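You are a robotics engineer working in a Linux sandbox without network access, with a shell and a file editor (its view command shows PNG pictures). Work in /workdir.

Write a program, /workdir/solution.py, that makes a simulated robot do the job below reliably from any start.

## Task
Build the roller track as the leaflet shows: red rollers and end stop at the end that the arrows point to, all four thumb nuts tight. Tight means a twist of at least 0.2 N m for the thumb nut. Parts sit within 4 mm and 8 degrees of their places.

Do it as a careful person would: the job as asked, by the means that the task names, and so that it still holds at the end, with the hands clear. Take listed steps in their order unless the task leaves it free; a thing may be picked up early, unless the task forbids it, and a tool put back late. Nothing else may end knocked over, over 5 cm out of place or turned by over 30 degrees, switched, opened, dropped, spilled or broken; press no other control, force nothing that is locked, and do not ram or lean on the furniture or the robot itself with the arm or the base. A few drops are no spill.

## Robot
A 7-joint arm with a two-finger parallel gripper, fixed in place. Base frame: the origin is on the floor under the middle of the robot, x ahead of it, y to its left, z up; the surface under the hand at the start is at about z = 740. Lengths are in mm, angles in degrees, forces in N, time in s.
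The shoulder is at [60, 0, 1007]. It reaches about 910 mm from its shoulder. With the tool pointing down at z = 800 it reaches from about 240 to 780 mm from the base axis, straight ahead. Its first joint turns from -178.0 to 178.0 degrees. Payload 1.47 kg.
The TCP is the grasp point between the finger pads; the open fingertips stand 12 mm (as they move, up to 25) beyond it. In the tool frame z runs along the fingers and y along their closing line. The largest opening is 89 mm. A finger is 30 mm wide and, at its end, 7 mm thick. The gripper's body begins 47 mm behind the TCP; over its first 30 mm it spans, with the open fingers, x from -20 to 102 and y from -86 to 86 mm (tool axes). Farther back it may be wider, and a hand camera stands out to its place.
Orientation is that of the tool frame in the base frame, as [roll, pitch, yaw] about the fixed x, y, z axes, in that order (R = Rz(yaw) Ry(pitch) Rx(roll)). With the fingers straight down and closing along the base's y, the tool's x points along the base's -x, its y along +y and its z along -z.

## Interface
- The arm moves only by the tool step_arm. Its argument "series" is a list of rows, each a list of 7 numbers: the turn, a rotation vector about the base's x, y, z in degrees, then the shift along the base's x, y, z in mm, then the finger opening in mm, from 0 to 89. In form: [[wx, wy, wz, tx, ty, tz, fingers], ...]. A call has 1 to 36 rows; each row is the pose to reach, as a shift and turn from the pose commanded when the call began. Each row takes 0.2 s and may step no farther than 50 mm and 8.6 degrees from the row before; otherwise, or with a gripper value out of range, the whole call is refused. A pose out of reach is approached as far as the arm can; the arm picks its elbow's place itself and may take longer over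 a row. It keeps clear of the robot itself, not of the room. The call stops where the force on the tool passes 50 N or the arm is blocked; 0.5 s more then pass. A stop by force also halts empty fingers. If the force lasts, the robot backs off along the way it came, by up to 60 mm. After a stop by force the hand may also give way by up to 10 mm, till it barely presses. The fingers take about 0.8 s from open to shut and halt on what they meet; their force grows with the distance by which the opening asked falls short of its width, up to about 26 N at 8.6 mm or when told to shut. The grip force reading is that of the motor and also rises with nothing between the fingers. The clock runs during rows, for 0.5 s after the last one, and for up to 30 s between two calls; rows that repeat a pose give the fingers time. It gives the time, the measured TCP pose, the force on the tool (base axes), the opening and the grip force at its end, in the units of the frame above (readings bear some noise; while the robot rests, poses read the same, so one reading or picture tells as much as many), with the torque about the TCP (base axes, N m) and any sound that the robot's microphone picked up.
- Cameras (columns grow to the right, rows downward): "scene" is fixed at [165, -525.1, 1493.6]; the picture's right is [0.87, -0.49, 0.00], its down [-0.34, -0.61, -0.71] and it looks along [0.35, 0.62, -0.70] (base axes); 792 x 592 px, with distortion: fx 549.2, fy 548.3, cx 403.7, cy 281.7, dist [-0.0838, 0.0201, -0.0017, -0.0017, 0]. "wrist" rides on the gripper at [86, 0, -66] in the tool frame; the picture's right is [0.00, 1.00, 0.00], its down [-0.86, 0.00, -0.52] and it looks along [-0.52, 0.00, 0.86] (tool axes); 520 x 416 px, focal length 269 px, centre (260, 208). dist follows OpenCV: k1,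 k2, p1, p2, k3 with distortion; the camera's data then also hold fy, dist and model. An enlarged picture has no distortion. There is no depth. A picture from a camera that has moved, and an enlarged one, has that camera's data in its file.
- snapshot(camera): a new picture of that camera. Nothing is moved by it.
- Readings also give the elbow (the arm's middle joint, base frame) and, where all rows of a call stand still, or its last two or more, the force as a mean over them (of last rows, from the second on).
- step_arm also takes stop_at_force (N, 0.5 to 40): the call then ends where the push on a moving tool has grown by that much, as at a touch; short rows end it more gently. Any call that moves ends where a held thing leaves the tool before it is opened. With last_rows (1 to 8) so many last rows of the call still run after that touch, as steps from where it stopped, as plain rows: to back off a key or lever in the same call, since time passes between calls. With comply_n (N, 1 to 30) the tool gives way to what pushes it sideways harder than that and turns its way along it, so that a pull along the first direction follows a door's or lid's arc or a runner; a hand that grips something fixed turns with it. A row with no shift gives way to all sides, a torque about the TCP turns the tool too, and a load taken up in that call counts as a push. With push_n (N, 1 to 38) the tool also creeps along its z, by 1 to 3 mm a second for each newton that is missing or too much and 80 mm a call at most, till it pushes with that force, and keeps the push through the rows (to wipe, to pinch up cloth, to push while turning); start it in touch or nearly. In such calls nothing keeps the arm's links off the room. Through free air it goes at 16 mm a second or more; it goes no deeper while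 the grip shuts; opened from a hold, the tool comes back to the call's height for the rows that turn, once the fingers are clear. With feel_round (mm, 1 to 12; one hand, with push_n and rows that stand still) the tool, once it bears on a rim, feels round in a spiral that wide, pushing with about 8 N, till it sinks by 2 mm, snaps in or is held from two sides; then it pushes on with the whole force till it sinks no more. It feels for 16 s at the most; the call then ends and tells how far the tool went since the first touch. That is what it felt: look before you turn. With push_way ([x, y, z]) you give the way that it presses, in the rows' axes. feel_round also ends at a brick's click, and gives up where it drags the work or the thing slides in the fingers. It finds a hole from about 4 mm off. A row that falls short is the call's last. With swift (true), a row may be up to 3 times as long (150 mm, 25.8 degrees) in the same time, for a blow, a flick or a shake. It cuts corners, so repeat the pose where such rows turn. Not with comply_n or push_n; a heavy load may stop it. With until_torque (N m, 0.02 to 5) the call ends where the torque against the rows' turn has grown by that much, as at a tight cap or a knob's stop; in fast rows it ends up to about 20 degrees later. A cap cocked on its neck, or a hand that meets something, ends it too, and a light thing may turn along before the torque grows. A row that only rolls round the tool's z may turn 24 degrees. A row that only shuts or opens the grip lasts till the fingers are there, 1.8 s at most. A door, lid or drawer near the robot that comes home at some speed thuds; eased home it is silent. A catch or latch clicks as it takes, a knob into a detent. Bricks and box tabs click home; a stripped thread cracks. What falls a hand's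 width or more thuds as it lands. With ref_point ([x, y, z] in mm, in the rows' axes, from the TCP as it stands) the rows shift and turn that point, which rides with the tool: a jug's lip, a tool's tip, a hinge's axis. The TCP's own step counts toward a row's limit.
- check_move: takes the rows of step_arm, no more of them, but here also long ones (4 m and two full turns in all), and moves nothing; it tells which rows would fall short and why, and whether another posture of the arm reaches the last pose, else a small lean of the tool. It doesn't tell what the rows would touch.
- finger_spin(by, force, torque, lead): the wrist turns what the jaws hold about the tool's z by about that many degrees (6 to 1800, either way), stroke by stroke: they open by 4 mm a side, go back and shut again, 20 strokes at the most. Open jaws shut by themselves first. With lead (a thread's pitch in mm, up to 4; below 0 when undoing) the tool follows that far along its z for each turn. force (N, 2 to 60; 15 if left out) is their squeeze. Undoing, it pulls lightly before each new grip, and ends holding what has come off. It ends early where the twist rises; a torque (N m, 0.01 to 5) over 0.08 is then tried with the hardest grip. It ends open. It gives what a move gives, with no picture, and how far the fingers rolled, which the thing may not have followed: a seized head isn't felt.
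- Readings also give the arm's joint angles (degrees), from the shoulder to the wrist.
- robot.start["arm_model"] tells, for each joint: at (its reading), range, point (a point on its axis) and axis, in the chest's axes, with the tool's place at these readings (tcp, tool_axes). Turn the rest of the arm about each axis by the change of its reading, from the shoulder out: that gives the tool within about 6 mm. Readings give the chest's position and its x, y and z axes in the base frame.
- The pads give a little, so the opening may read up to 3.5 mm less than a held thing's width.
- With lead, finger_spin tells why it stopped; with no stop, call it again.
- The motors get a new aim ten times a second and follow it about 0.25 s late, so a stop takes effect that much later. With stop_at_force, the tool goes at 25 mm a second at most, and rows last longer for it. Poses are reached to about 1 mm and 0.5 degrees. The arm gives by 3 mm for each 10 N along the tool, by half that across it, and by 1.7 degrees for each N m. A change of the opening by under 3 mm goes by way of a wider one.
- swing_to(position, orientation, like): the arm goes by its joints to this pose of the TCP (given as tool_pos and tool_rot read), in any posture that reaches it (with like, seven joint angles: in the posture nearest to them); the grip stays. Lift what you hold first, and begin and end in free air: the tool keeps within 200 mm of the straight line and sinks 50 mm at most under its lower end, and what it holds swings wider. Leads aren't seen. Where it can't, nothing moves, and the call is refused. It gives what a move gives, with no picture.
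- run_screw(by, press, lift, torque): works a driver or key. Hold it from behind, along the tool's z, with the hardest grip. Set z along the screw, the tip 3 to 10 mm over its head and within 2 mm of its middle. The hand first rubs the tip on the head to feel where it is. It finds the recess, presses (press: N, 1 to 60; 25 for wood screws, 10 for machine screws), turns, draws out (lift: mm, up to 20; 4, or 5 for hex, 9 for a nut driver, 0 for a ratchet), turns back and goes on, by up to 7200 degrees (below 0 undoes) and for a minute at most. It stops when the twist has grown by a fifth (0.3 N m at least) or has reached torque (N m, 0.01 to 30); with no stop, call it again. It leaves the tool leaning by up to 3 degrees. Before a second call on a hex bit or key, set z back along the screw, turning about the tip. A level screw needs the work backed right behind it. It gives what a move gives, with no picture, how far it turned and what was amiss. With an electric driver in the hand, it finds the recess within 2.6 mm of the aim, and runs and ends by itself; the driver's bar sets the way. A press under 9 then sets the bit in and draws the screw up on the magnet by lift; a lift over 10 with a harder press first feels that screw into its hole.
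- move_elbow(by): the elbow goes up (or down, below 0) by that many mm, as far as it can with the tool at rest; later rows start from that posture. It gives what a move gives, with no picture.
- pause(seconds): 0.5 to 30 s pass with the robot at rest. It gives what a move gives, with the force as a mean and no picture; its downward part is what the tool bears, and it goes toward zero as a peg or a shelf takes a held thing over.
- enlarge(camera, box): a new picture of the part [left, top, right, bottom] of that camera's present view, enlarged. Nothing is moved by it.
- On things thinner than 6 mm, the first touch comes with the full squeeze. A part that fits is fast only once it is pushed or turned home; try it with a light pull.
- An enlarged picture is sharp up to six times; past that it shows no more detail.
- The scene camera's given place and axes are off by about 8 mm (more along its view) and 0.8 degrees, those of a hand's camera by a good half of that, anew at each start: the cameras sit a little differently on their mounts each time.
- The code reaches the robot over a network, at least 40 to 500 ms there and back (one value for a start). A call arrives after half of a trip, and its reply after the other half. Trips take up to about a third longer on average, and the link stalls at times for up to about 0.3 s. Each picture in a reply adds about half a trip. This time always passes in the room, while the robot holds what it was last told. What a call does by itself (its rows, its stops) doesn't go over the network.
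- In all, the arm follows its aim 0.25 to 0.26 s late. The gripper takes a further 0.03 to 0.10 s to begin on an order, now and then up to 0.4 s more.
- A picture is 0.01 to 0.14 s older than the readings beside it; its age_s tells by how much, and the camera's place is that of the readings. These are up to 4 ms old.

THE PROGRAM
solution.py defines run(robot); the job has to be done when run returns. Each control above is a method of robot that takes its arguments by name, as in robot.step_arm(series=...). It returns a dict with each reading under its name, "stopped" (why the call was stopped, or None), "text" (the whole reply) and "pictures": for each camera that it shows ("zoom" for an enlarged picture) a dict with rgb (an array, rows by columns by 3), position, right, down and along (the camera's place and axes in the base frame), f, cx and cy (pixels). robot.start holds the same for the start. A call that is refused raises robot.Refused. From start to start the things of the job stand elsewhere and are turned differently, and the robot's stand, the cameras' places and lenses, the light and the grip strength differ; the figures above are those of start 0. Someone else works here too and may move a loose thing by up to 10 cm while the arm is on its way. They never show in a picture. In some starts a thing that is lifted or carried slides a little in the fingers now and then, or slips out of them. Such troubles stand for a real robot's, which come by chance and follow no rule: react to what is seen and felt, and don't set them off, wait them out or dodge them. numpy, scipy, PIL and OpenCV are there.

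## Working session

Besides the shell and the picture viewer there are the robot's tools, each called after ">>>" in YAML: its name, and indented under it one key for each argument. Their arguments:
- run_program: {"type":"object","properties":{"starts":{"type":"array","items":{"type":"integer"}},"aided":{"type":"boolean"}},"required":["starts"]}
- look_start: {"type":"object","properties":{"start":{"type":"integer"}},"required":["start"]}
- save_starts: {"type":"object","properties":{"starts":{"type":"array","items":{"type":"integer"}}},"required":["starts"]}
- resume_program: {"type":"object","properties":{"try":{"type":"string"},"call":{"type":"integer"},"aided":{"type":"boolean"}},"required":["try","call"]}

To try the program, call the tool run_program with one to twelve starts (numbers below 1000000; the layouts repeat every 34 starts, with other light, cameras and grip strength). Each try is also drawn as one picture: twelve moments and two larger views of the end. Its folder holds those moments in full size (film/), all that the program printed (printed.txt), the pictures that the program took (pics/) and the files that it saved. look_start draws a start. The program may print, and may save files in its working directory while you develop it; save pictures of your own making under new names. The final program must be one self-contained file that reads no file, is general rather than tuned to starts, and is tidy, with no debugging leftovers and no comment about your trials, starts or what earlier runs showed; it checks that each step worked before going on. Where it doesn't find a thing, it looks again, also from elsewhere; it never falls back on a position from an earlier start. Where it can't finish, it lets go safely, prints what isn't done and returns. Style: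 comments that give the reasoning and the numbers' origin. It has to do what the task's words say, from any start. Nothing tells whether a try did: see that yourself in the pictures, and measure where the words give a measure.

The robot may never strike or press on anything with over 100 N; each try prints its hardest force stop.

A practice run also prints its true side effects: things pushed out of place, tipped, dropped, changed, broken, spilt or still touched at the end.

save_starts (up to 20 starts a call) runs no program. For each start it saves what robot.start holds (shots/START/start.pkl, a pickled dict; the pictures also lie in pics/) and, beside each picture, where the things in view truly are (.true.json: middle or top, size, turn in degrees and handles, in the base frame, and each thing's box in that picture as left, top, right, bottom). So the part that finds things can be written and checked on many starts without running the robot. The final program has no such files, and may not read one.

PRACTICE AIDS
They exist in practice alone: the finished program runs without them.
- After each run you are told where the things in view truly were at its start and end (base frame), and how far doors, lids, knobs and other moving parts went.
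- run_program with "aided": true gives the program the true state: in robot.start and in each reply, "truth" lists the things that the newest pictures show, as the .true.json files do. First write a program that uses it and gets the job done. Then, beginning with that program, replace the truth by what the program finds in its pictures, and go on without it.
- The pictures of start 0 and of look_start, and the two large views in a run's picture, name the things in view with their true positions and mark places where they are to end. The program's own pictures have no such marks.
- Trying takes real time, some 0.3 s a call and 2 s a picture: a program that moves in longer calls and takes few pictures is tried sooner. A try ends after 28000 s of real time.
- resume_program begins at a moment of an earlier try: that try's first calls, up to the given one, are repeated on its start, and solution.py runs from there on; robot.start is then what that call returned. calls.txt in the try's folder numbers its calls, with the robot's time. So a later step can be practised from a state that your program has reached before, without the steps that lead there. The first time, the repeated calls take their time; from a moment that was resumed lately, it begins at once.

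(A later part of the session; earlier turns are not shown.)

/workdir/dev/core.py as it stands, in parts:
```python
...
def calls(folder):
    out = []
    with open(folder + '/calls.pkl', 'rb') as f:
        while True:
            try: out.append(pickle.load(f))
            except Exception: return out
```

>>> run_program:
  starts: [30,31,32,33,1001,1002,1003,1004,1005,1006,1007,1008]
  aided: false

```text
start 30: the program ran to its end; ended at 982 s after 530 calls; force stops 0; side effects: none; picture: runs/043_start30/film.png
truly, at the start (base frame, mm): track base middle [653.0, 122.0, 772.0], turned -92.0 degrees; notched rail middle [594.0, 330.0, 755.0], turned 0.0 degrees; guide bar middle [631.0, 442.0, 753.0], turned -4.0 degrees; notched rail middle [579.0, 373.0, 755.0], turned -2.0 degrees; guide bar middle [576.0, 503.0, 753.0], turned -178.0 degrees; plain roller middle [499.0, -217.0, 759.0], turned -6.0 degrees; plain roller middle [541.0, -221.0, 759.0], turned -6.0 degrees; plain roller middle [624.0, -230.0, 759.0], turned -6.0 degrees; plain roller middle [666.0, -235.0, 759.0], turned -6.0 degrees; plain roller middle [749.0, -244.0, 759.0], turned -6.0 degrees; plain roller middle [791.0, -249.0, 759.0], turned -6.0 degrees; brake roller middle [582.0, -226.0, 759.0], turned -6.0 degrees; brake roller middle [708.0, -240.0, 759.0], turned -6.0 degrees; end stop middle [471.0, -89.0, 750.0], turned -27.0 degrees; sensor bridge middle [511.0, 57.0, 765.0], turned -22.0 degrees; tray sensor middle [555.0, -114.0, 755.0], turned 58.0 degrees
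truly, at the end (base frame, mm): track base middle [653.0, 122.0, 772.0], turned -92.0 degrees; notched rail middle [700.0, 120.0, 765.0], turned -92.0 degrees; guide bar middle [605.0, 123.0, 793.0], turned -92.0 degrees; notched rail middle [606.0, 123.0, 765.0], turned -92.0 degrees; guide bar middle [699.0, 119.0, 793.0], turned 88.0 degrees; plain roller middle [656.0, 241.0, 771.0], turned 88.0 degrees; plain roller middle [656.0, 207.0, 771.0], turned 88.0 degrees; plain roller middle [654.0, 173.0, 771.0], turned 88.0 degrees; plain roller middle [653.0, 139.0, 771.0], turned 88.0 degrees; plain roller middle [652.0, 105.0, 771.0], turned 88.0 degrees; plain roller middle [650.0, 71.0, 771.0], turned 88.0 degrees; brake roller middle [647.0, 2.0, 771.0], turned -92.0 degrees; brake roller middle [649.0, 37.0, 771.0], turned 88.0 degrees; end stop middle [647.0, -27.0, 806.0], turned 88.0 degrees; sensor bridge middle [658.0, 269.0, 821.0], turned -92.0 degrees; tray sensor middle [658.0, 269.0, 850.0], turned 86.0 degrees
The roller track is built.

start 31: the program ran to its end; ended at 931 s after 491 calls; force stops 0; side effects: none; picture: runs/043_start31/film.png
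truly, at the start (base frame, mm): track base middle [606.0, -66.0, 772.0], turned -92.0 degrees; notched rail middle [547.0, 166.0, 755.0], turned 3.0 degrees; guide bar middle [617.0, 287.0, 753.0], turned 3.0 degrees; notched rail middle [552.0, 222.0, 755.0], turned 1.0 degrees; guide bar middle [543.0, 333.0, 753.0], turned 179.0 degrees; plain roller middle [461.0, -337.0, 759.0], turned -8.0 degrees; plain roller middle [502.0, -343.0, 759.0], turned -8.0 degrees; plain roller middle [585.0, -355.0, 759.0], turned -8.0 degrees; plain roller middle [627.0, -360.0, 759.0], turned -8.0 degrees; plain roller middle [710.0, -372.0, 759.0], turned -8.0 degrees; plain roller middle [752.0, -378.0, 759.0], turned -8.0 degrees; brake roller middle [544.0, -349.0, 759.0], turned -8.0 degrees; brake roller middle [669.0, -366.0, 759.0], turned -8.0 degrees; end stop middle [368.0, -216.0, 750.0], turned -5.0 degrees; sensor bridge middle [451.0, -138.0, 765.0], turned 3.0 degrees; tray sensor middle [474.0, 38.0, 755.0], turned -173.0 degrees
truly, at the end (base frame, mm): track base middle [605.0, -66.0, 772.0], turned -92.0 degrees; notched rail middle [653.0, -68.0, 765.0], turned -92.0 degrees; guide bar middle [557.0, -65.0, 793.0], turned -92.0 degrees; notched rail middle [559.0, -65.0, 765.0], turned -92.0 degrees; guide bar middle [651.0, -69.0, 793.0], turned 88.0 degrees; plain roller middle [609.0, 53.0, 771.0], turned 88.0 degrees; plain roller middle [608.0, 18.0, 771.0], turned 88.0 degrees; plain roller middle [607.0, -15.0, 771.0], turned 88.0 degrees; plain roller middle [605.0, -50.0, 771.0], turned 88.0 degrees; plain roller middle [604.0, -84.0, 771.0], turned 88.0 degrees; plain roller middle [603.0, -117.0, 771.0], turned 88.0 degrees; brake roller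 middle [601.0, -186.0, 771.0], turned 88.0 degrees; brake roller middle [602.0, -152.0, 771.0], turned 88.0 degrees; end stop middle [599.0, -215.0, 806.0], turned 87.0 degrees; sensor bridge middle [610.0, 81.0, 821.0], turned -92.0 degrees; tray sensor middle [610.0, 81.0, 850.0], turned -160.0 degrees
The roller track is built.

start 32: the program ran to its end; ended at 982 s after 574 calls; force stops 0; side effects: none; picture: runs/043_start32/film.png
truly, at the start (base frame, mm): track base middle [721.0, -71.0, 772.0], turned -90.0 degrees; notched rail middle [650.0, 170.0, 755.0], turned 0.0 degrees; guide bar middle [634.0, 263.0, 753.0], turned 3.0 degrees; notched rail middle [712.0, 212.0, 755.0], turned -2.0 degrees; guide bar middle [652.0, 315.0, 753.0], turned -2.0 degrees; plain roller middle [488.0, -363.0, 759.0], turned -1.0 degrees; plain roller middle [530.0, -363.0, 759.0], turned -1.0 degrees; plain roller middle [614.0, -365.0, 759.0], turned -1.0 degrees; plain roller middle [656.0, -366.0, 759.0], turned -1.0 degrees; plain roller middle [740.0, -367.0, 759.0], turned -1.0 degrees; plain roller middle [782.0, -368.0, 759.0], turned -1.0 degrees; brake roller middle [572.0, -364.0, 759.0], turned -1.0 degrees; brake roller middle [698.0, -367.0, 759.0], turned -1.0 degrees; end stop middle [505.0, -121.0, 750.0], turned -74.0 degrees; sensor bridge middle [610.0, -138.0, 765.0], turned -173.0 degrees; tray sensor middle [482.0, 28.0, 755.0], turned 159.0 degrees
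truly, at the end (base frame, mm): track base middle [709.0, -68.0, 772.0], turned -91.0 degrees; notched rail middle [662.0, -68.0, 765.0], turned -90.0 degrees; guide bar middle [756.0, -69.0, 793.0], turned -91.0 degrees; notched rail middle [757.0, -69.0, 765.0], turned -91.0 degrees; guide bar middle [662.0, -67.0, 793.0], turned -91.0 degrees; plain roller middle [710.0, 50.0, 771.0], turned 89.0 degrees; plain roller middle [710.0, 17.0, 771.0], turned 89.0 degrees; plain roller middle [709.0, -17.0, 771.0], turned 89.0 degrees; plain roller middle [709.0, -52.0, 771.0], turned 89.0 degrees; plain roller middle [708.0, -86.0, 771.0], turned 89.0 degrees; plain roller middle [709.0, -120.0, 771.0], turned 89.0 degrees; brake roller middle [707.0, -188.0, 771.0], turned 89.0 degrees; brake roller middle [707.0, -153.0, 771.0], turned 89.0 degrees; end stop middle [708.0, -217.0, 806.0], turned -91.0 degrees; sensor bridge middle [711.0, 80.0, 821.0], turned 89.0 degrees; tray sensor middle [711.0, 80.0, 850.0], turned 174.0 degrees
The roller track is built.

start 33: the program ran to its end; ended at 1045 s after 523 calls; force stops 0; side effects: none; picture: runs/043_start33/film.png
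truly, at the start (base frame, mm): track base middle [653.0, -93.0, 772.0], turned 89.0 degrees; notched rail middle [607.0, 131.0, 755.0], turned -1.0 degrees; guide bar middle [602.0, 210.0, 753.0], turned 0.0 degrees; notched rail middle [674.0, 168.0, 755.0], turned -1.0 degrees; guide bar middle [563.0, 265.0, 753.0], turned 7.0 degrees; plain roller middle [474.0, -424.0, 759.0], turned 8.0 degrees; plain roller middle [516.0, -417.0, 759.0], turned 8.0 degrees; plain roller middle [599.0, -405.0, 759.0], turned 8.0 degrees; plain roller middle [640.0, -399.0, 759.0], turned 8.0 degrees; plain roller middle [723.0, -387.0, 759.0], turned 8.0 degrees; plain roller middle [765.0, -381.0, 759.0], turned 8.0 degrees; brake roller middle [557.0, -411.0, 759.0], turned 8.0 degrees; brake roller middle [682.0, -393.0, 759.0], turned 8.0 degrees; end stop middle [457.0, -155.0, 750.0], turned 171.0 degrees; sensor bridge middle [524.0, -239.0, 765.0], turned -10.0 degrees; tray sensor middle [763.0, -63.0, 755.0], turned 178.0 degrees
truly, at the end (base frame, mm): track base middle [652.0, -93.0, 772.0], turned 89.0 degrees; notched rail middle [700.0, -94.0, 765.0], turned -91.0 degrees; guide bar middle [605.0, -93.0, 793.0], turned -91.0 degrees; notched rail middle [606.0, -93.0, 765.0], turned -91.0 degrees; guide bar middle [698.0, -94.0, 793.0], turned -91.0 degrees; plain roller middle [651.0, -213.0, 771.0], turned 89.0 degrees; plain roller middle [651.0, -179.0, 771.0], turned 89.0 degrees; plain roller middle [652.0, -145.0, 771.0], turned 89.0 degrees; plain roller middle [652.0, -111.0, 771.0], turned 89.0 degrees; plain roller middle [653.0, -77.0, 771.0], turned 89.0 degrees; plain roller middle [653.0, -43.0, 771.0], turned 89.0 degrees; brake roller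 middle [654.0, 25.0, 771.0], turned 89.0 degrees; brake roller middle [654.0, -9.0, 771.0], turned 89.0 degrees; end stop middle [654.0, 54.0, 806.0], turned 89.0 degrees; sensor bridge middle [650.0, -242.0, 821.0], turned -91.0 degrees; tray sensor middle [651.0, -241.0, 850.0], turned 162.0 degrees
The roller track is built.

start 1001: the program ran to its end; ended at 799 s after 478 calls; force stops 0; side effects: none; picture: runs/043_start1001/film.png
truly, at the start (base frame, mm): track base middle [653.0, -28.0, 772.0], turned 89.0 degrees; notched rail middle [550.0, 170.0, 755.0], turned 0.0 degrees; guide bar middle [550.0, 268.0, 753.0], turned 0.0 degrees; notched rail middle [549.0, 219.0, 755.0], turned -5.0 degrees; guide bar middle [517.0, 336.0, 753.0], turned 1.0 degrees; plain roller middle [439.0, -348.0, 759.0], turned 0.0 degrees; plain roller middle [481.0, -348.0, 759.0], turned 0.0 degrees; plain roller middle [565.0, -348.0, 759.0], turned 0.0 degrees; plain roller middle [607.0, -348.0, 759.0], turned 0.0 degrees; plain roller middle [691.0, -348.0, 759.0], turned 0.0 degrees; plain roller middle [733.0, -349.0, 759.0], turned 0.0 degrees; brake roller middle [523.0, -348.0, 759.0], turned 0.0 degrees; brake roller middle [649.0, -348.0, 759.0], turned 0.0 degrees; end stop middle [378.0, -215.0, 750.0], turned -7.0 degrees; sensor bridge middle [482.0, -136.0, 765.0], turned -157.0 degrees; tray sensor middle [537.0, 102.0, 755.0], turned -63.0 degrees
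truly, at the end (base frame, mm): track base middle [652.0, -27.0, 772.0], turned 89.0 degrees; notched rail middle [699.0, -28.0, 765.0], turned -91.0 degrees; guide bar middle [698.0, -28.0, 793.0], turned -91.0 degrees; notched rail middle [605.0, -26.0, 765.0], turned -91.0 degrees; guide bar middle [604.0, -27.0, 793.0], turned -91.0 degrees; plain roller middle [650.0, -146.0, 771.0], turned -91.0 degrees; plain roller middle [650.0, -113.0, 771.0], turned 89.0 degrees; plain roller middle [651.0, -79.0, 771.0], turned 89.0 degrees; plain roller middle [652.0, -44.0, 771.0], turned 89.0 degrees; plain roller middle [652.0, -10.0, 771.0], turned 89.0 degrees; plain roller middle [653.0, 24.0, 771.0], turned 89.0 degrees; brake roller middle [654.0, 92.0, 771.0], turned 89.0 degrees; brake roller middle [654.0, 58.0, 771.0], turned 89.0 degrees; end stop middle [654.0, 121.0, 806.0], turned -91.0 degrees; sensor bridge middle [650.0, -175.0, 821.0], turned 89.0 degrees; tray sensor middle [650.0, -175.0, 850.0], turned -79.0 degrees
The roller track is built.

start 1002: the program ran to its end; ended at 945 s after 582 calls; force stops 0; side effects: none; picture: runs/043_start1002/film.png
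truly, at the start (base frame, mm): track base middle [600.0, -79.0, 772.0], turned -91.0 degrees; notched rail middle [541.0, 128.0, 755.0], turned 0.0 degrees; guide bar middle [593.0, 225.0, 753.0], turned 0.0 degrees; notched rail middle [592.0, 166.0, 755.0], turned 0.0 degrees; guide bar middle [596.0, 273.0, 753.0], turned -1.0 degrees; plain roller middle [477.0, -422.0, 759.0], turned 6.0 degrees; plain roller middle [519.0, -418.0, 759.0], turned 6.0 degrees; plain roller middle [603.0, -409.0, 759.0], turned 6.0 degrees; plain roller middle [644.0, -405.0, 759.0], turned 6.0 degrees; plain roller middle [728.0, -396.0, 759.0], turned 6.0 degrees; plain roller middle [770.0, -391.0, 759.0], turned 6.0 degrees; brake roller middle [561.0, -413.0, 759.0], turned 6.0 degrees; brake roller middle [686.0, -400.0, 759.0], turned 6.0 degrees; end stop middle [406.0, -381.0, 750.0], turned 176.0 degrees; sensor bridge middle [441.0, -251.0, 765.0], turned 79.0 degrees; tray sensor middle [433.0, -188.0, 755.0], turned 87.0 degrees
truly, at the end (base frame, mm): track base middle [600.0, -79.0, 772.0], turned -91.0 degrees; notched rail middle [647.0, -80.0, 765.0], turned -91.0 degrees; guide bar middle [648.0, -81.0, 793.0], turned -91.0 degrees; notched rail middle [553.0, -79.0, 765.0], turned -91.0 degrees; guide bar middle [552.0, -79.0, 793.0], turned -91.0 degrees; plain roller middle [601.0, 39.0, 771.0], turned 89.0 degrees; plain roller middle [602.0, 6.0, 771.0], turned 89.0 degrees; plain roller middle [600.0, -29.0, 771.0], turned 89.0 degrees; plain roller middle [600.0, -63.0, 771.0], turned 89.0 degrees; plain roller middle [598.0, -96.0, 771.0], turned 89.0 degrees; plain roller middle [599.0, -131.0, 771.0], turned 89.0 degrees; brake roller middle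 [598.0, -199.0, 771.0], turned 89.0 degrees; brake roller middle [598.0, -165.0, 771.0], turned 89.0 degrees; end stop middle [598.0, -228.0, 806.0], turned -91.0 degrees; sensor bridge middle [602.0, 68.0, 821.0], turned 89.0 degrees; tray sensor middle [603.0, 68.0, 850.0], turned 104.0 degrees
The roller track is built.

start 1003: the program ran to its end; ended at 891 s after 510 calls; force stops 0; side effects: none; picture: runs/043_start1003/film.png
truly, at the start (base frame, mm): track base middle [618.0, -31.0, 772.0], turned -90.0 degrees; notched rail middle [550.0, 170.0, 755.0], turned 0.0 degrees; guide bar middle [554.0, 278.0, 753.0], turned 179.0 degrees; notched rail middle [559.0, 213.0, 755.0], turned -2.0 degrees; guide bar middle [549.0, 340.0, 753.0], turned -2.0 degrees; plain roller middle [470.0, -360.0, 759.0], turned -9.0 degrees; plain roller middle [511.0, -366.0, 759.0], turned -9.0 degrees; plain roller middle [594.0, -379.0, 759.0], turned -9.0 degrees; plain roller middle [636.0, -386.0, 759.0], turned -9.0 degrees; plain roller middle [719.0, -399.0, 759.0], turned -9.0 degrees; plain roller middle [760.0, -405.0, 759.0], turned -9.0 degrees; brake roller middle [553.0, -373.0, 759.0], turned -9.0 degrees; brake roller middle [677.0, -392.0, 759.0], turned -9.0 degrees; end stop middle [382.0, -205.0, 750.0], turned 2.0 degrees; sensor bridge middle [441.0, -126.0, 765.0], turned -7.0 degrees; tray sensor middle [356.0, 127.0, 755.0], turned -99.0 degrees
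truly, at the end (base frame, mm): track base middle [618.0, -31.0, 772.0], turned -90.0 degrees; notched rail middle [665.0, -31.0, 765.0], turned -90.0 degrees; guide bar middle [664.0, -31.0, 793.0], turned 90.0 degrees; notched rail middle [571.0, -30.0, 765.0], turned -90.0 degrees; guide bar middle [570.0, -31.0, 793.0], turned -90.0 degrees; plain roller middle [619.0, 88.0, 771.0], turned -90.0 degrees; plain roller middle [618.0, 55.0, 771.0], turned 90.0 degrees; plain roller middle [618.0, 21.0, 771.0], turned 90.0 degrees; plain roller middle [617.0, -13.0, 771.0], turned 90.0 degrees; plain roller middle [617.0, -47.0, 771.0], turned 90.0 degrees; plain roller middle [618.0, -81.0, 771.0], turned 90.0 degrees; brake roller middle [617.0, -150.0, 771.0], turned 90.0 degrees; brake roller middle [618.0, -116.0, 771.0], turned 90.0 degrees; end stop middle [616.0, -179.0, 806.0], turned 89.0 degrees; sensor bridge middle [618.0, 117.0, 821.0], turned -90.0 degrees; tray sensor middle [618.0, 117.0, 850.0], turned -85.0 degrees
The roller track is built.

start 1004: the program ran to its end; ended at 859 s after 479 calls; force stops 0; side effects: none; picture: runs/043_start1004/film.png
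truly, at the start (base frame, mm): track base middle [614.0, 33.0, 772.0], turned -87.0 degrees; notched rail middle [572.0, 264.0, 755.0], turned -6.0 degrees; guide bar middle [565.0, 413.0, 753.0], turned 1.0 degrees; notched rail middle [559.0, 319.0, 755.0], turned 0.0 degrees; guide bar middle [524.0, 467.0, 753.0], turned -177.0 degrees; plain roller middle [491.0, -304.0, 759.0], turned 10.0 degrees; plain roller middle [532.0, -297.0, 759.0], turned 10.0 degrees; plain roller middle [615.0, -283.0, 759.0], turned 10.0 degrees; plain roller middle [657.0, -276.0, 759.0], turned 10.0 degrees; plain roller middle [739.0, -262.0, 759.0], turned 10.0 degrees; plain roller middle [781.0, -255.0, 759.0], turned 10.0 degrees; brake roller middle [574.0, -290.0, 759.0], turned 10.0 degrees; brake roller middle [698.0, -269.0, 759.0], turned 10.0 degrees; end stop middle [364.0, -89.0, 750.0], turned -18.0 degrees; sensor bridge middle [444.0, -94.0, 765.0], turned 168.0 degrees; tray sensor middle [501.0, 104.0, 755.0], turned -91.0 degrees
truly, at the end (base frame, mm): track base middle [614.0, 34.0, 772.0], turned -87.0 degrees; notched rail middle [661.0, 36.0, 765.0], turned -87.0 degrees; guide bar middle [660.0, 37.0, 793.0], turned -87.0 degrees; notched rail middle [567.0, 32.0, 765.0], turned -87.0 degrees; guide bar middle [566.0, 32.0, 793.0], turned 93.0 degrees; plain roller middle [608.0, 153.0, 771.0], turned -87.0 degrees; plain roller middle [609.0, 119.0, 771.0], turned 93.0 degrees; plain roller middle [611.0, 86.0, 771.0], turned 93.0 degrees; plain roller middle [613.0, 51.0, 771.0], turned 93.0 degrees; plain roller middle [614.0, 18.0, 771.0], turned 93.0 degrees; plain roller middle [616.0, -16.0, 771.0], turned 93.0 degrees; brake roller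 middle [619.0, -84.0, 771.0], turned 92.0 degrees; brake roller middle [618.0, -51.0, 771.0], turned 93.0 degrees; end stop middle [620.0, -114.0, 806.0], turned -87.0 degrees; sensor bridge middle [607.0, 183.0, 821.0], turned 92.0 degrees; tray sensor middle [607.0, 183.0, 850.0], turned -73.0 degrees
The roller track is built.

start 1005: the program ran to its end; ended at 971 s after 560 calls; force stops 0; side effects: none; picture: runs/043_start1005/film.png
truly, at the start (base frame, mm): track base middle [548.0, 51.0, 772.0], turned -89.0 degrees; notched rail middle [494.0, 273.0, 755.0], turned -2.0 degrees; guide bar middle [578.0, 391.0, 753.0], turned 1.0 degrees; notched rail middle [532.0, 333.0, 755.0], turned 2.0 degrees; guide bar middle [529.0, 458.0, 753.0], turned -176.0 degrees; plain roller middle [345.0, -296.0, 759.0], turned 5.0 degrees; plain roller middle [387.0, -293.0, 759.0], turned 5.0 degrees; plain roller middle [471.0, -286.0, 759.0], turned 5.0 degrees; plain roller middle [513.0, -282.0, 759.0], turned 5.0 degrees; plain roller middle [596.0, -275.0, 759.0], turned 5.0 degrees; plain roller middle [638.0, -272.0, 759.0], turned 5.0 degrees; brake roller middle [429.0, -289.0, 759.0], turned 5.0 degrees; brake roller middle [555.0, -279.0, 759.0], turned 5.0 degrees; end stop middle [369.0, -76.0, 750.0], turned -24.0 degrees; sensor bridge middle [382.0, 30.0, 765.0], turned -88.0 degrees; tray sensor middle [679.0, -44.0, 755.0], turned 74.0 degrees
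truly, at the end (base frame, mm): track base middle [548.0, 52.0, 772.0], turned -89.0 degrees; notched rail middle [595.0, 53.0, 765.0], turned -89.0 degrees; guide bar middle [596.0, 53.0, 793.0], turned -89.0 degrees; notched rail middle [501.0, 52.0, 765.0], turned -89.0 degrees; guide bar middle [500.0, 52.0, 793.0], turned 91.0 degrees; plain roller middle [546.0, 171.0, 771.0], turned 91.0 degrees; plain roller middle [545.0, 138.0, 771.0], turned -89.0 degrees; plain roller middle [547.0, 104.0, 771.0], turned 91.0 degrees; plain roller middle [548.0, 70.0, 771.0], turned 91.0 degrees; plain roller middle [548.0, 36.0, 771.0], turned 91.0 degrees; plain roller middle [548.0, 1.0, 771.0], turned 91.0 degrees; brake roller middle [550.0, -67.0, 771.0], turned 91.0 degrees; brake roller middle [548.0, -32.0, 771.0], turned 91.0 degrees; end stop middle [550.0, -95.0, 806.0], turned -89.0 degrees; sensor bridge middle [546.0, 201.0, 821.0], turned 91.0 degrees; tray sensor middle [546.0, 201.0, 850.0], turned 89.0 degrees
The roller track is built.

start 1006: the program ran to its end; ended at 1060 s after 514 calls; force stops 0; side effects: none; picture: runs/043_start1006/film.png
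truly, at the start (base frame, mm): track base middle [678.0, 21.0, 772.0], turned -93.0 degrees; notched rail middle [597.0, 279.0, 755.0], turned 1.0 degrees; guide bar middle [629.0, 364.0, 753.0], turned -1.0 degrees; notched rail middle [614.0, 321.0, 755.0], turned 1.0 degrees; guide bar middle [628.0, 431.0, 753.0], turned 179.0 degrees; plain roller middle [493.0, -327.0, 759.0], turned 16.0 degrees; plain roller middle [533.0, -315.0, 759.0], turned 16.0 degrees; plain roller middle [613.0, -291.0, 759.0], turned 16.0 degrees; plain roller middle [654.0, -279.0, 759.0], turned 16.0 degrees; plain roller middle [734.0, -255.0, 759.0], turned 16.0 degrees; plain roller middle [775.0, -243.0, 759.0], turned 16.0 degrees; brake roller middle [573.0, -303.0, 759.0], turned 16.0 degrees; brake roller middle [694.0, -267.0, 759.0], turned 16.0 degrees; end stop middle [451.0, -71.0, 750.0], turned -174.0 degrees; sensor bridge middle [520.0, -70.0, 765.0], turned -8.0 degrees; tray sensor middle [536.0, 45.0, 755.0], turned -68.0 degrees
truly, at the end (base frame, mm): track base middle [678.0, 22.0, 772.0], turned -93.0 degrees; notched rail middle [725.0, 20.0, 765.0], turned -94.0 degrees; guide bar middle [724.0, 20.0, 793.0], turned -93.0 degrees; notched rail middle [631.0, 26.0, 765.0], turned -94.0 degrees; guide bar middle [630.0, 25.0, 793.0], turned 87.0 degrees; plain roller middle [685.0, 142.0, 771.0], turned -94.0 degrees; plain roller middle [682.0, 108.0, 771.0], turned 86.0 degrees; plain roller middle [680.0, 73.0, 771.0], turned 87.0 degrees; plain roller middle [678.0, 40.0, 771.0], turned 86.0 degrees; plain roller middle [676.0, 6.0, 771.0], turned 86.0 degrees; plain roller middle [674.0, -28.0, 771.0], turned 86.0 degrees; brake roller middle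 [671.0, -96.0, 771.0], turned 86.0 degrees; brake roller middle [672.0, -62.0, 771.0], turned 87.0 degrees; end stop middle [668.0, -125.0, 806.0], turned 87.0 degrees; sensor bridge middle [685.0, 170.0, 821.0], turned 87.0 degrees; tray sensor middle [685.0, 171.0, 850.0], turned -57.0 degrees
The roller track is built.

start 1007: the program ran to its end; ended at 1018 s after 488 calls; force stops 0; side effects: none; picture: runs/043_start1007/film.png
truly, at the start (base frame, mm): track base middle [687.0, 57.0, 772.0], turned -91.0 degrees; notched rail middle [603.0, 273.0, 755.0], turned -4.0 degrees; guide bar middle [564.0, 379.0, 753.0], turned 6.0 degrees; notched rail middle [600.0, 319.0, 755.0], turned 0.0 degrees; guide bar middle [612.0, 447.0, 753.0], turned 5.0 degrees; plain roller middle [489.0, -273.0, 759.0], turned -6.0 degrees; plain roller middle [531.0, -278.0, 759.0], turned -6.0 degrees; plain roller middle [615.0, -286.0, 759.0], turned -6.0 degrees; plain roller middle [656.0, -291.0, 759.0], turned -6.0 degrees; plain roller middle [740.0, -300.0, 759.0], turned -6.0 degrees; plain roller middle [782.0, -304.0, 759.0], turned -6.0 degrees; brake roller middle [573.0, -282.0, 759.0], turned -6.0 degrees; brake roller middle [698.0, -295.0, 759.0], turned -6.0 degrees; end stop middle [426.0, -177.0, 750.0], turned -173.0 degrees; sensor bridge middle [540.0, -117.0, 765.0], turned 163.0 degrees; tray sensor middle [629.0, -145.0, 755.0], turned -147.0 degrees
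truly, at the end (base frame, mm): track base middle [687.0, 57.0, 772.0], turned -91.0 degrees; notched rail middle [734.0, 57.0, 765.0], turned -91.0 degrees; guide bar middle [733.0, 56.0, 793.0], turned -91.0 degrees; notched rail middle [639.0, 58.0, 765.0], turned -90.0 degrees; guide bar middle [639.0, 58.0, 793.0], turned -91.0 degrees; plain roller middle [688.0, 176.0, 771.0], turned -90.0 degrees; plain roller middle [688.0, 142.0, 771.0], turned 90.0 degrees; plain roller middle [687.0, 109.0, 771.0], turned 90.0 degrees; plain roller middle [687.0, 74.0, 771.0], turned 90.0 degrees; plain roller middle [687.0, 40.0, 771.0], turned 90.0 degrees; plain roller middle [686.0, 6.0, 771.0], turned 90.0 degrees; brake roller middle [686.0, -62.0, 771.0], turned 90.0 degrees; brake roller middle [686.0, -27.0, 771.0], turned 90.0 degrees; end stop middle [685.0, -91.0, 806.0], turned 89.0 degrees; sensor bridge middle [688.0, 205.0, 821.0], turned -90.0 degrees; tray sensor middle [689.0, 206.0, 850.0], turned -117.0 degrees
The roller track is built.

start 1008: the program ran to its end; ended at 948 s after 481 calls; force stops 0; side effects: none; picture: runs/043_start1008/film.png
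truly, at the start (base frame, mm): track base middle [610.0, -60.0, 772.0], turned -82.0 degrees; notched rail middle [572.0, 215.0, 755.0], turned 3.0 degrees; guide bar middle [527.0, 278.0, 753.0], turned -1.0 degrees; notched rail middle [579.0, 364.0, 755.0], turned 4.0 degrees; guide bar middle [550.0, 317.0, 753.0], turned 0.0 degrees; plain roller middle [476.0, -343.0, 759.0], turned 1.0 degrees; plain roller middle [518.0, -342.0, 759.0], turned 1.0 degrees; plain roller middle [602.0, -341.0, 759.0], turned 1.0 degrees; plain roller middle [644.0, -340.0, 759.0], turned 1.0 degrees; plain roller middle [728.0, -339.0, 759.0], turned 1.0 degrees; plain roller middle [770.0, -338.0, 759.0], turned 1.0 degrees; brake roller middle [560.0, -341.0, 759.0], turned 1.0 degrees; brake roller middle [686.0, -340.0, 759.0], turned 1.0 degrees; end stop middle [405.0, -167.0, 750.0], turned 174.0 degrees; sensor bridge middle [478.0, -199.0, 765.0], turned -4.0 degrees; tray sensor middle [464.0, -98.0, 755.0], turned -94.0 degrees
truly, at the end (base frame, mm): track base middle [610.0, -60.0, 772.0], turned -82.0 degrees; notched rail middle [657.0, -53.0, 765.0], turned -82.0 degrees; guide bar middle [656.0, -54.0, 793.0], turned -82.0 degrees; notched rail middle [564.0, -66.0, 765.0], turned -82.0 degrees; guide bar middle [563.0, -66.0, 793.0], turned -82.0 degrees; plain roller middle [594.0, 59.0, 771.0], turned -82.0 degrees; plain roller middle [598.0, 25.0, 771.0], turned 98.0 degrees; plain roller middle [602.0, -9.0, 771.0], turned 98.0 degrees; plain roller middle [607.0, -43.0, 771.0], turned 98.0 degrees; plain roller middle [612.0, -76.0, 771.0], turned 98.0 degrees; plain roller middle [617.0, -110.0, 771.0], turned 98.0 degrees; brake roller middle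 [627.0, -177.0, 771.0], turned 98.0 degrees; brake roller middle [622.0, -144.0, 771.0], turned 98.0 degrees; end stop middle [630.0, -207.0, 806.0], turned 98.0 degrees; sensor bridge middle [589.0, 86.0, 821.0], turned -82.0 degrees; tray sensor middle [589.0, 85.0, 850.0], turned -86.0 degrees
The roller track is built.
```

```bash
cd /workdir && python3 - <<'E'
import cv2,glob,numpy as np
S=[30,31,32,33]+list(range(1001,1009)); ims=[]
for s in S:
    f=sorted(glob.glob('runs/043_start%d/pics/*_zoom.png'%s))[-1]
    im=cv2.imread(f); im=cv2.resize(im,(500,400),interpolation=cv2.INTER_AREA); cv2.putText(im,str(s),(5,22),0,.8,(0,0,255),2); ims.append(im)
cv2.imwrite('/tmp/z.png',np.vstack([np.hstack(ims[i:i+4]) for i in (0,4,8)]))
for s in S:
    L=[l.split() for l in open('runs/043_start%d/calls.txt'%s)]
    z=[int(l[0]) for l in L if 'enlarge' in l]
    g=[z[0]]+[b for a,b in zip(z,z[1:]) if b-a>12]
    print(s,len(L),g,[' '.join(l) for l in L if len(l)>4][:5])
E
cat runs/043_start32/printed.txt
```

```text
30 530 [9, 61, 100, 524] []
31 491 [9, 485] []
32 574 [9, 237, 294, 568] []
33 523 [9, 479, 517] []
1001 478 [9, 472] []
1002 581 [9, 320, 374, 575] []
1003 510 [9, 430, 504] []
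1004 479 [9, 473] []
1005 559 [9, 448, 489, 553] []
1006 514 [9, 55, 508] []
1007 488 [9, 482] []
1008 481 [9, 475] []
The roller track is built.
```

View /tmp/z.png

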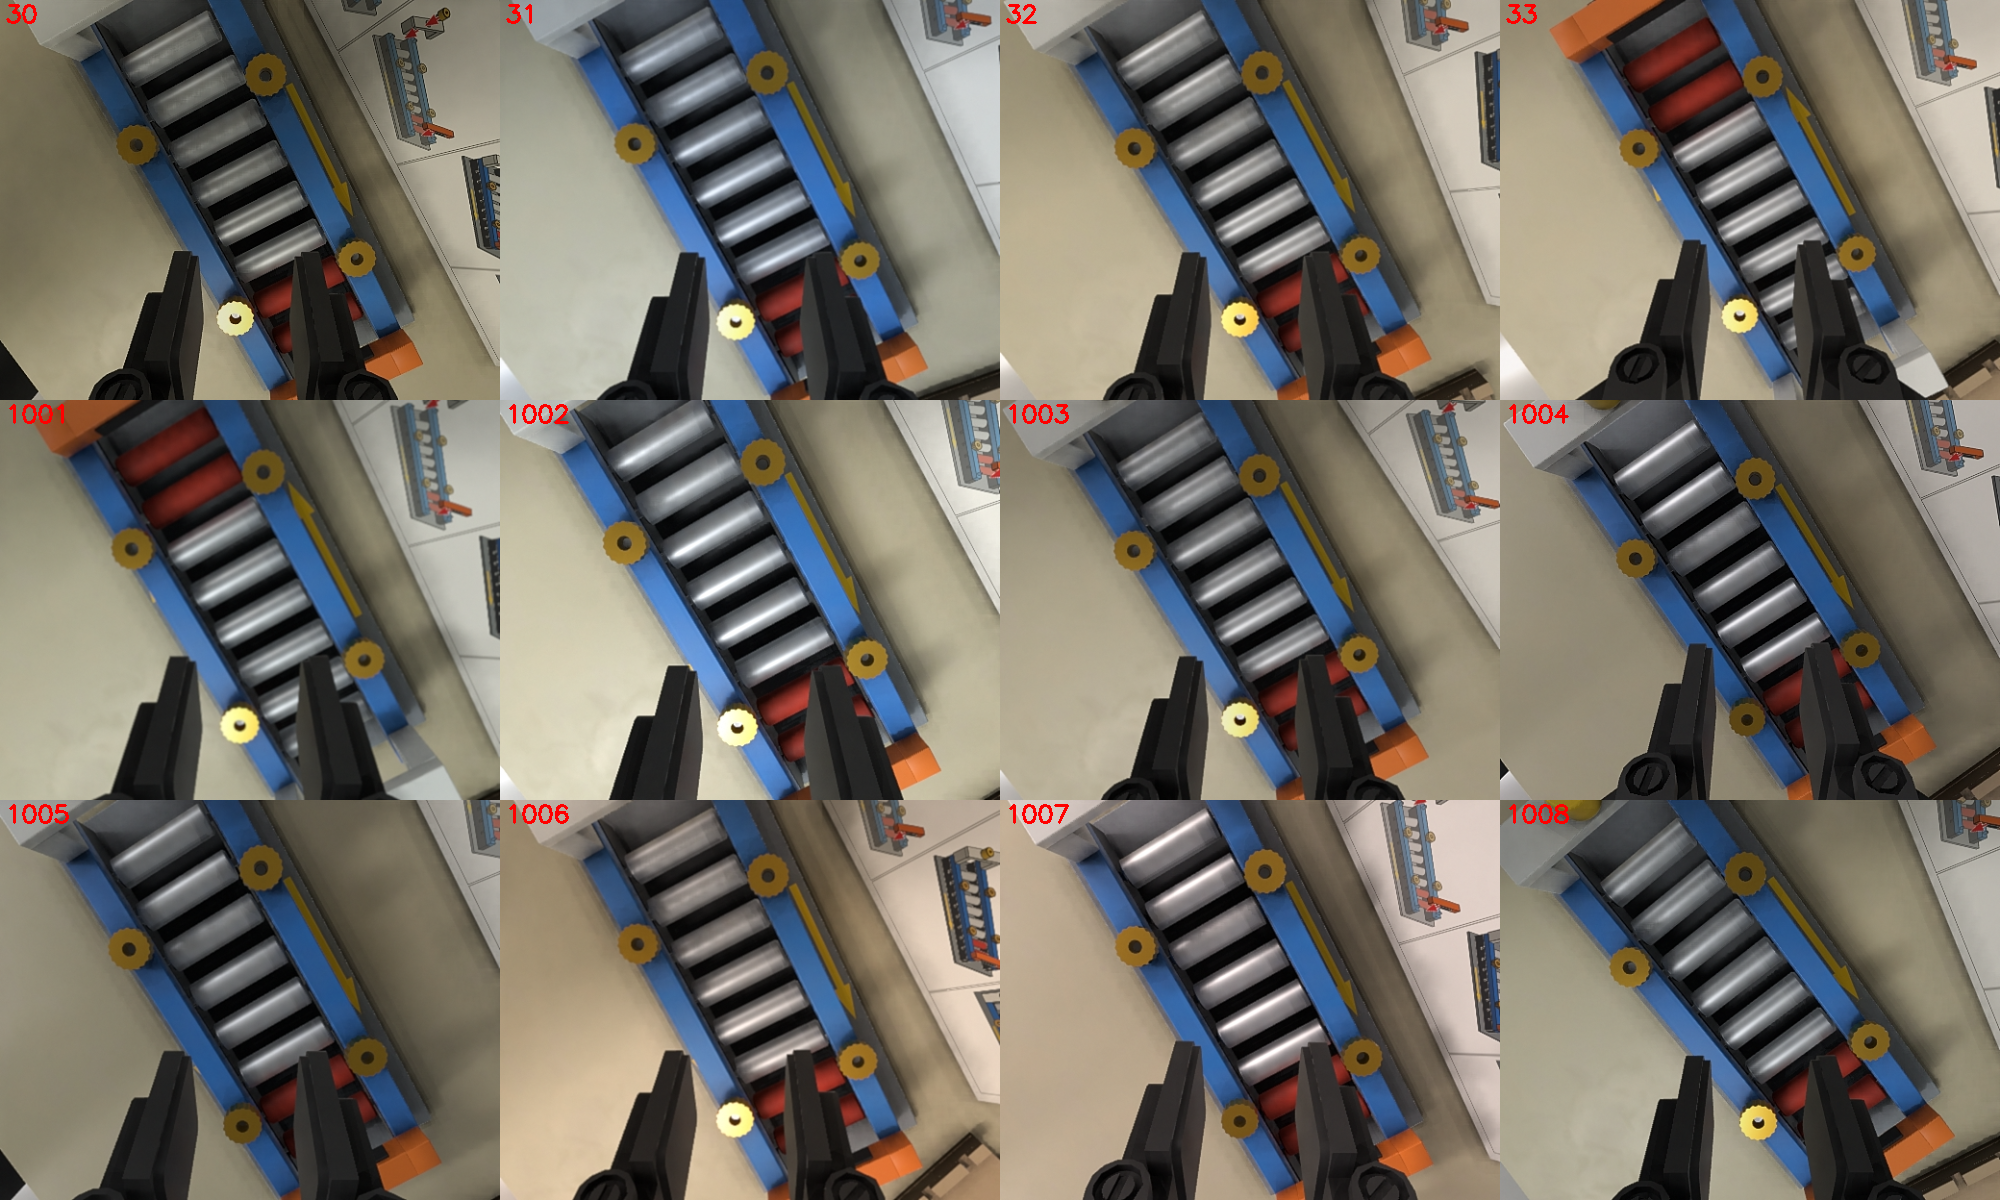

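```bash
cd /workdir && python3 - <<'E'
import cv2,glob,json,numpy as np
E={30:[61,100],32:[237,294],33:[479],1002:[320,374],1003:[430],1005:[448,489],1006:[55]}
tiles=[]
for s,ns in E.items():
    L={int(l.split()[0]):l.split()[3] for l in open('runs/043_start%d/calls.txt'%s)}
    P=sorted(glob.glob('runs/043_start%d/pics/*_wrist.png'%s)+glob.glob('runs/043_start%d/pics/*_zoom.png'%s))[1:]
    C=[n for n in sorted(L) if L[n] in('snapshot','enlarge')]
    assert len(P)==len(C),(len(P),len(C))
    pic=dict(zip(C,P)); z={n:json.load(open(p[:-4]+'.json'))['position'][2] for n,p in pic.items()}
    for n in ns:
        ov=[c for c in C if c<n and z[c]>1170][-3:]
        last=[c for c in C if c<ov[0]][-1]
        print(s,n,'last picture',last,'then',' '.join(L[i][:5] for i in range(last+1,ov[0])))
        t=np.hstack([cv2.resize(cv2.imread(pic[c]),(330,264),interpolation=cv2.INTER_AREA) for c in (last,n)])
        cv2.putText(t,'%d:%d'%(s,n),(5,20),0,.7,(0,0,255),2); t[:,-3:]=255; tiles.append(t)
tiles.append(tiles[0]*0)
cv2.imwrite('/tmp/z.png',np.vstack([np.hstack(tiles[i:i+3]) for i in (0,3,6,9)]))
E
```

```text
30 61 last picture 43 then step_ step_ step_ step_ swing step_ step_ step_ step_ swing
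30 100 last picture 43 then step_ step_ step_ step_ swing step_ step_ step_ step_ swing
32 237 last picture 219 then step_ step_ step_ step_ step_ step_ step_ step_ step_ swing
32 294 last picture 277 then step_ step_ step_ step_ swing step_ step_ step_ swing
33 479 last picture 462 then step_ step_ step_ step_ swing step_ step_ step_ swing
1002 320 last picture 302 then step_ step_ step_ step_ step_ swing step_ step_ step_ swing
1002 374 last picture 302 then step_ step_ step_ step_ step_ swing step_ step_ step_ swing
1003 430 last picture 419 then step_ step_ swing
1005 448 last picture 431 then step_ step_ step_ step_ swing step_ step_ step_ swing
1005 489 last picture 431 then step_ step_ step_ step_ swing step_ step_ step_ swing
1006 55 last picture 43 then step_ step_ step_ swing
```

View /tmp/z.png

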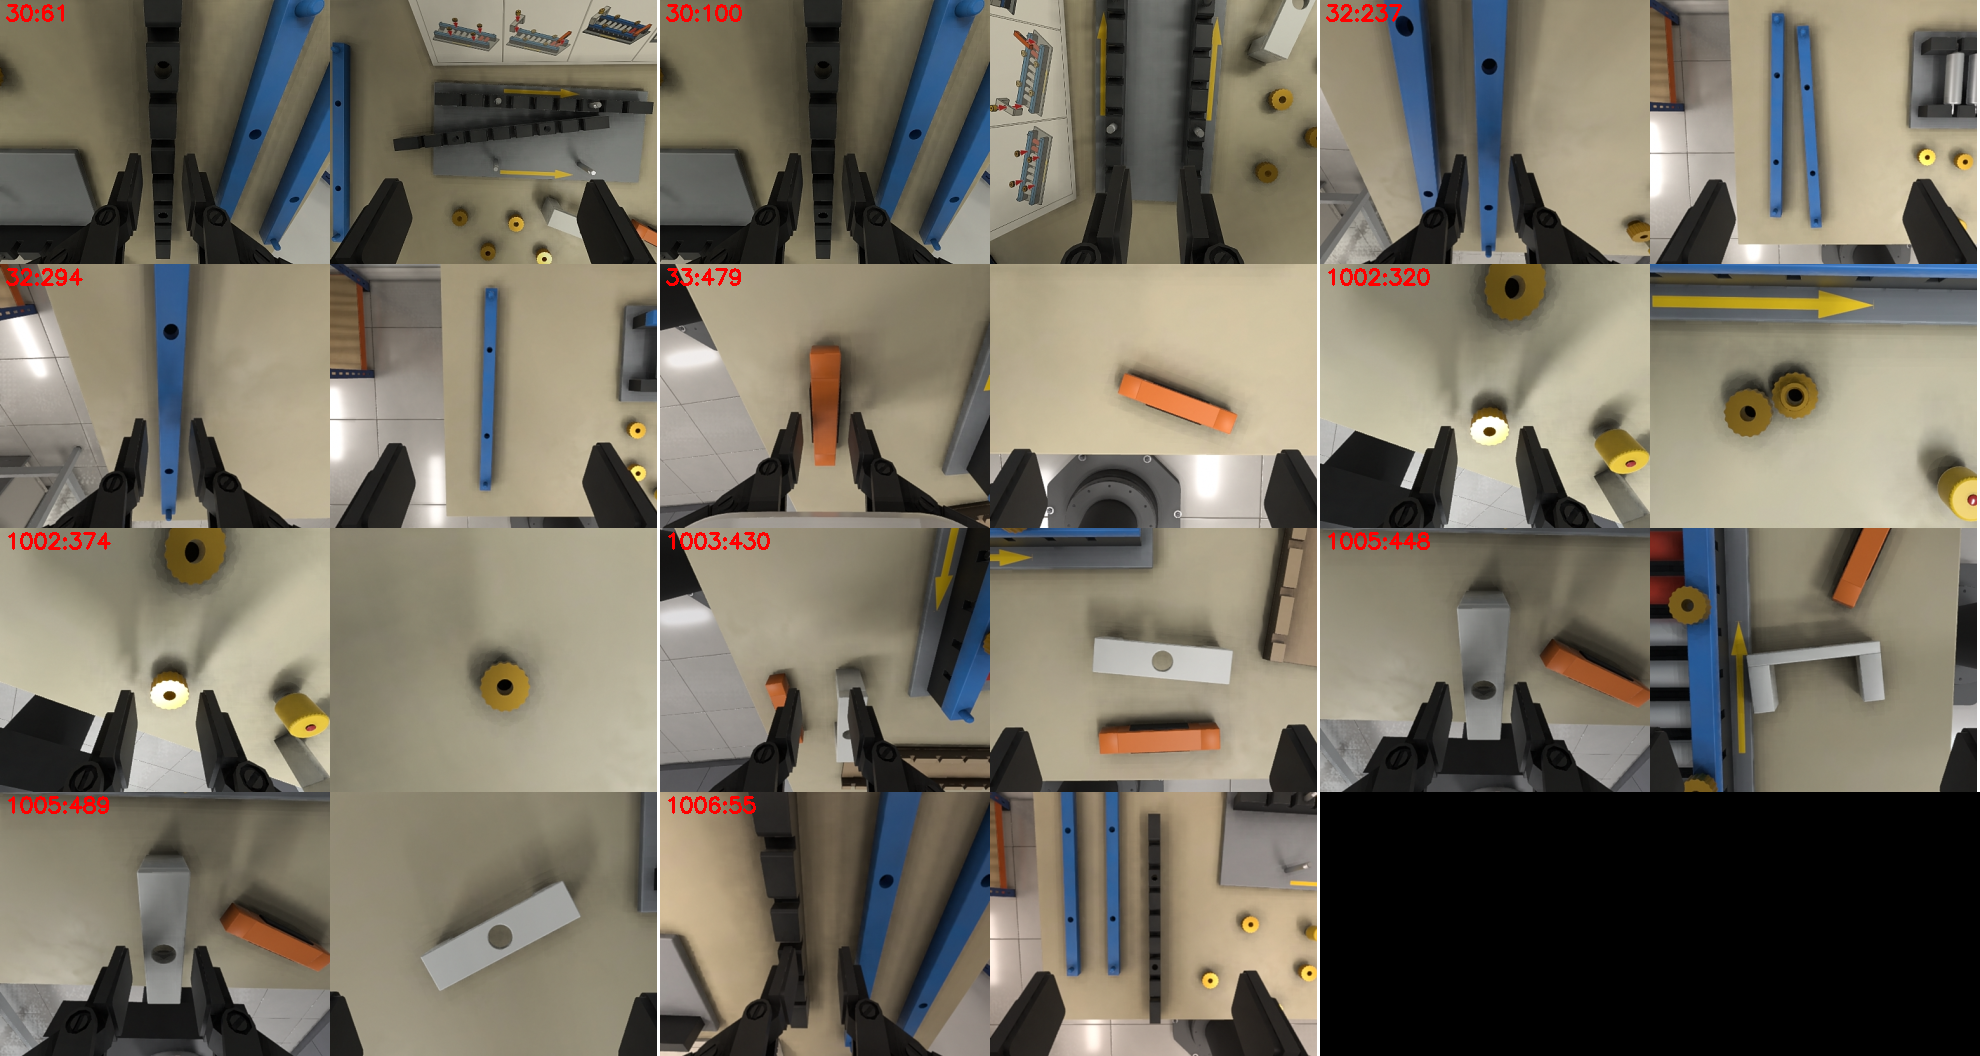

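```bash
cd /workdir && cmp solution.py runs/043_start30/solution.py && echo same; grep -n -i "dbg\|DEV\b\|open(\|print(\|trial\|start [0-9]\|truth\|todo\|pickle" solution.py; wc -l solution.py
```

```text
same
2305:        print("The roller track is built.")
2312:        print(f"Not finished: {trouble}. Not mounted: {names or 'nothing, but the last check is open'}.")
2312 solution.py
```

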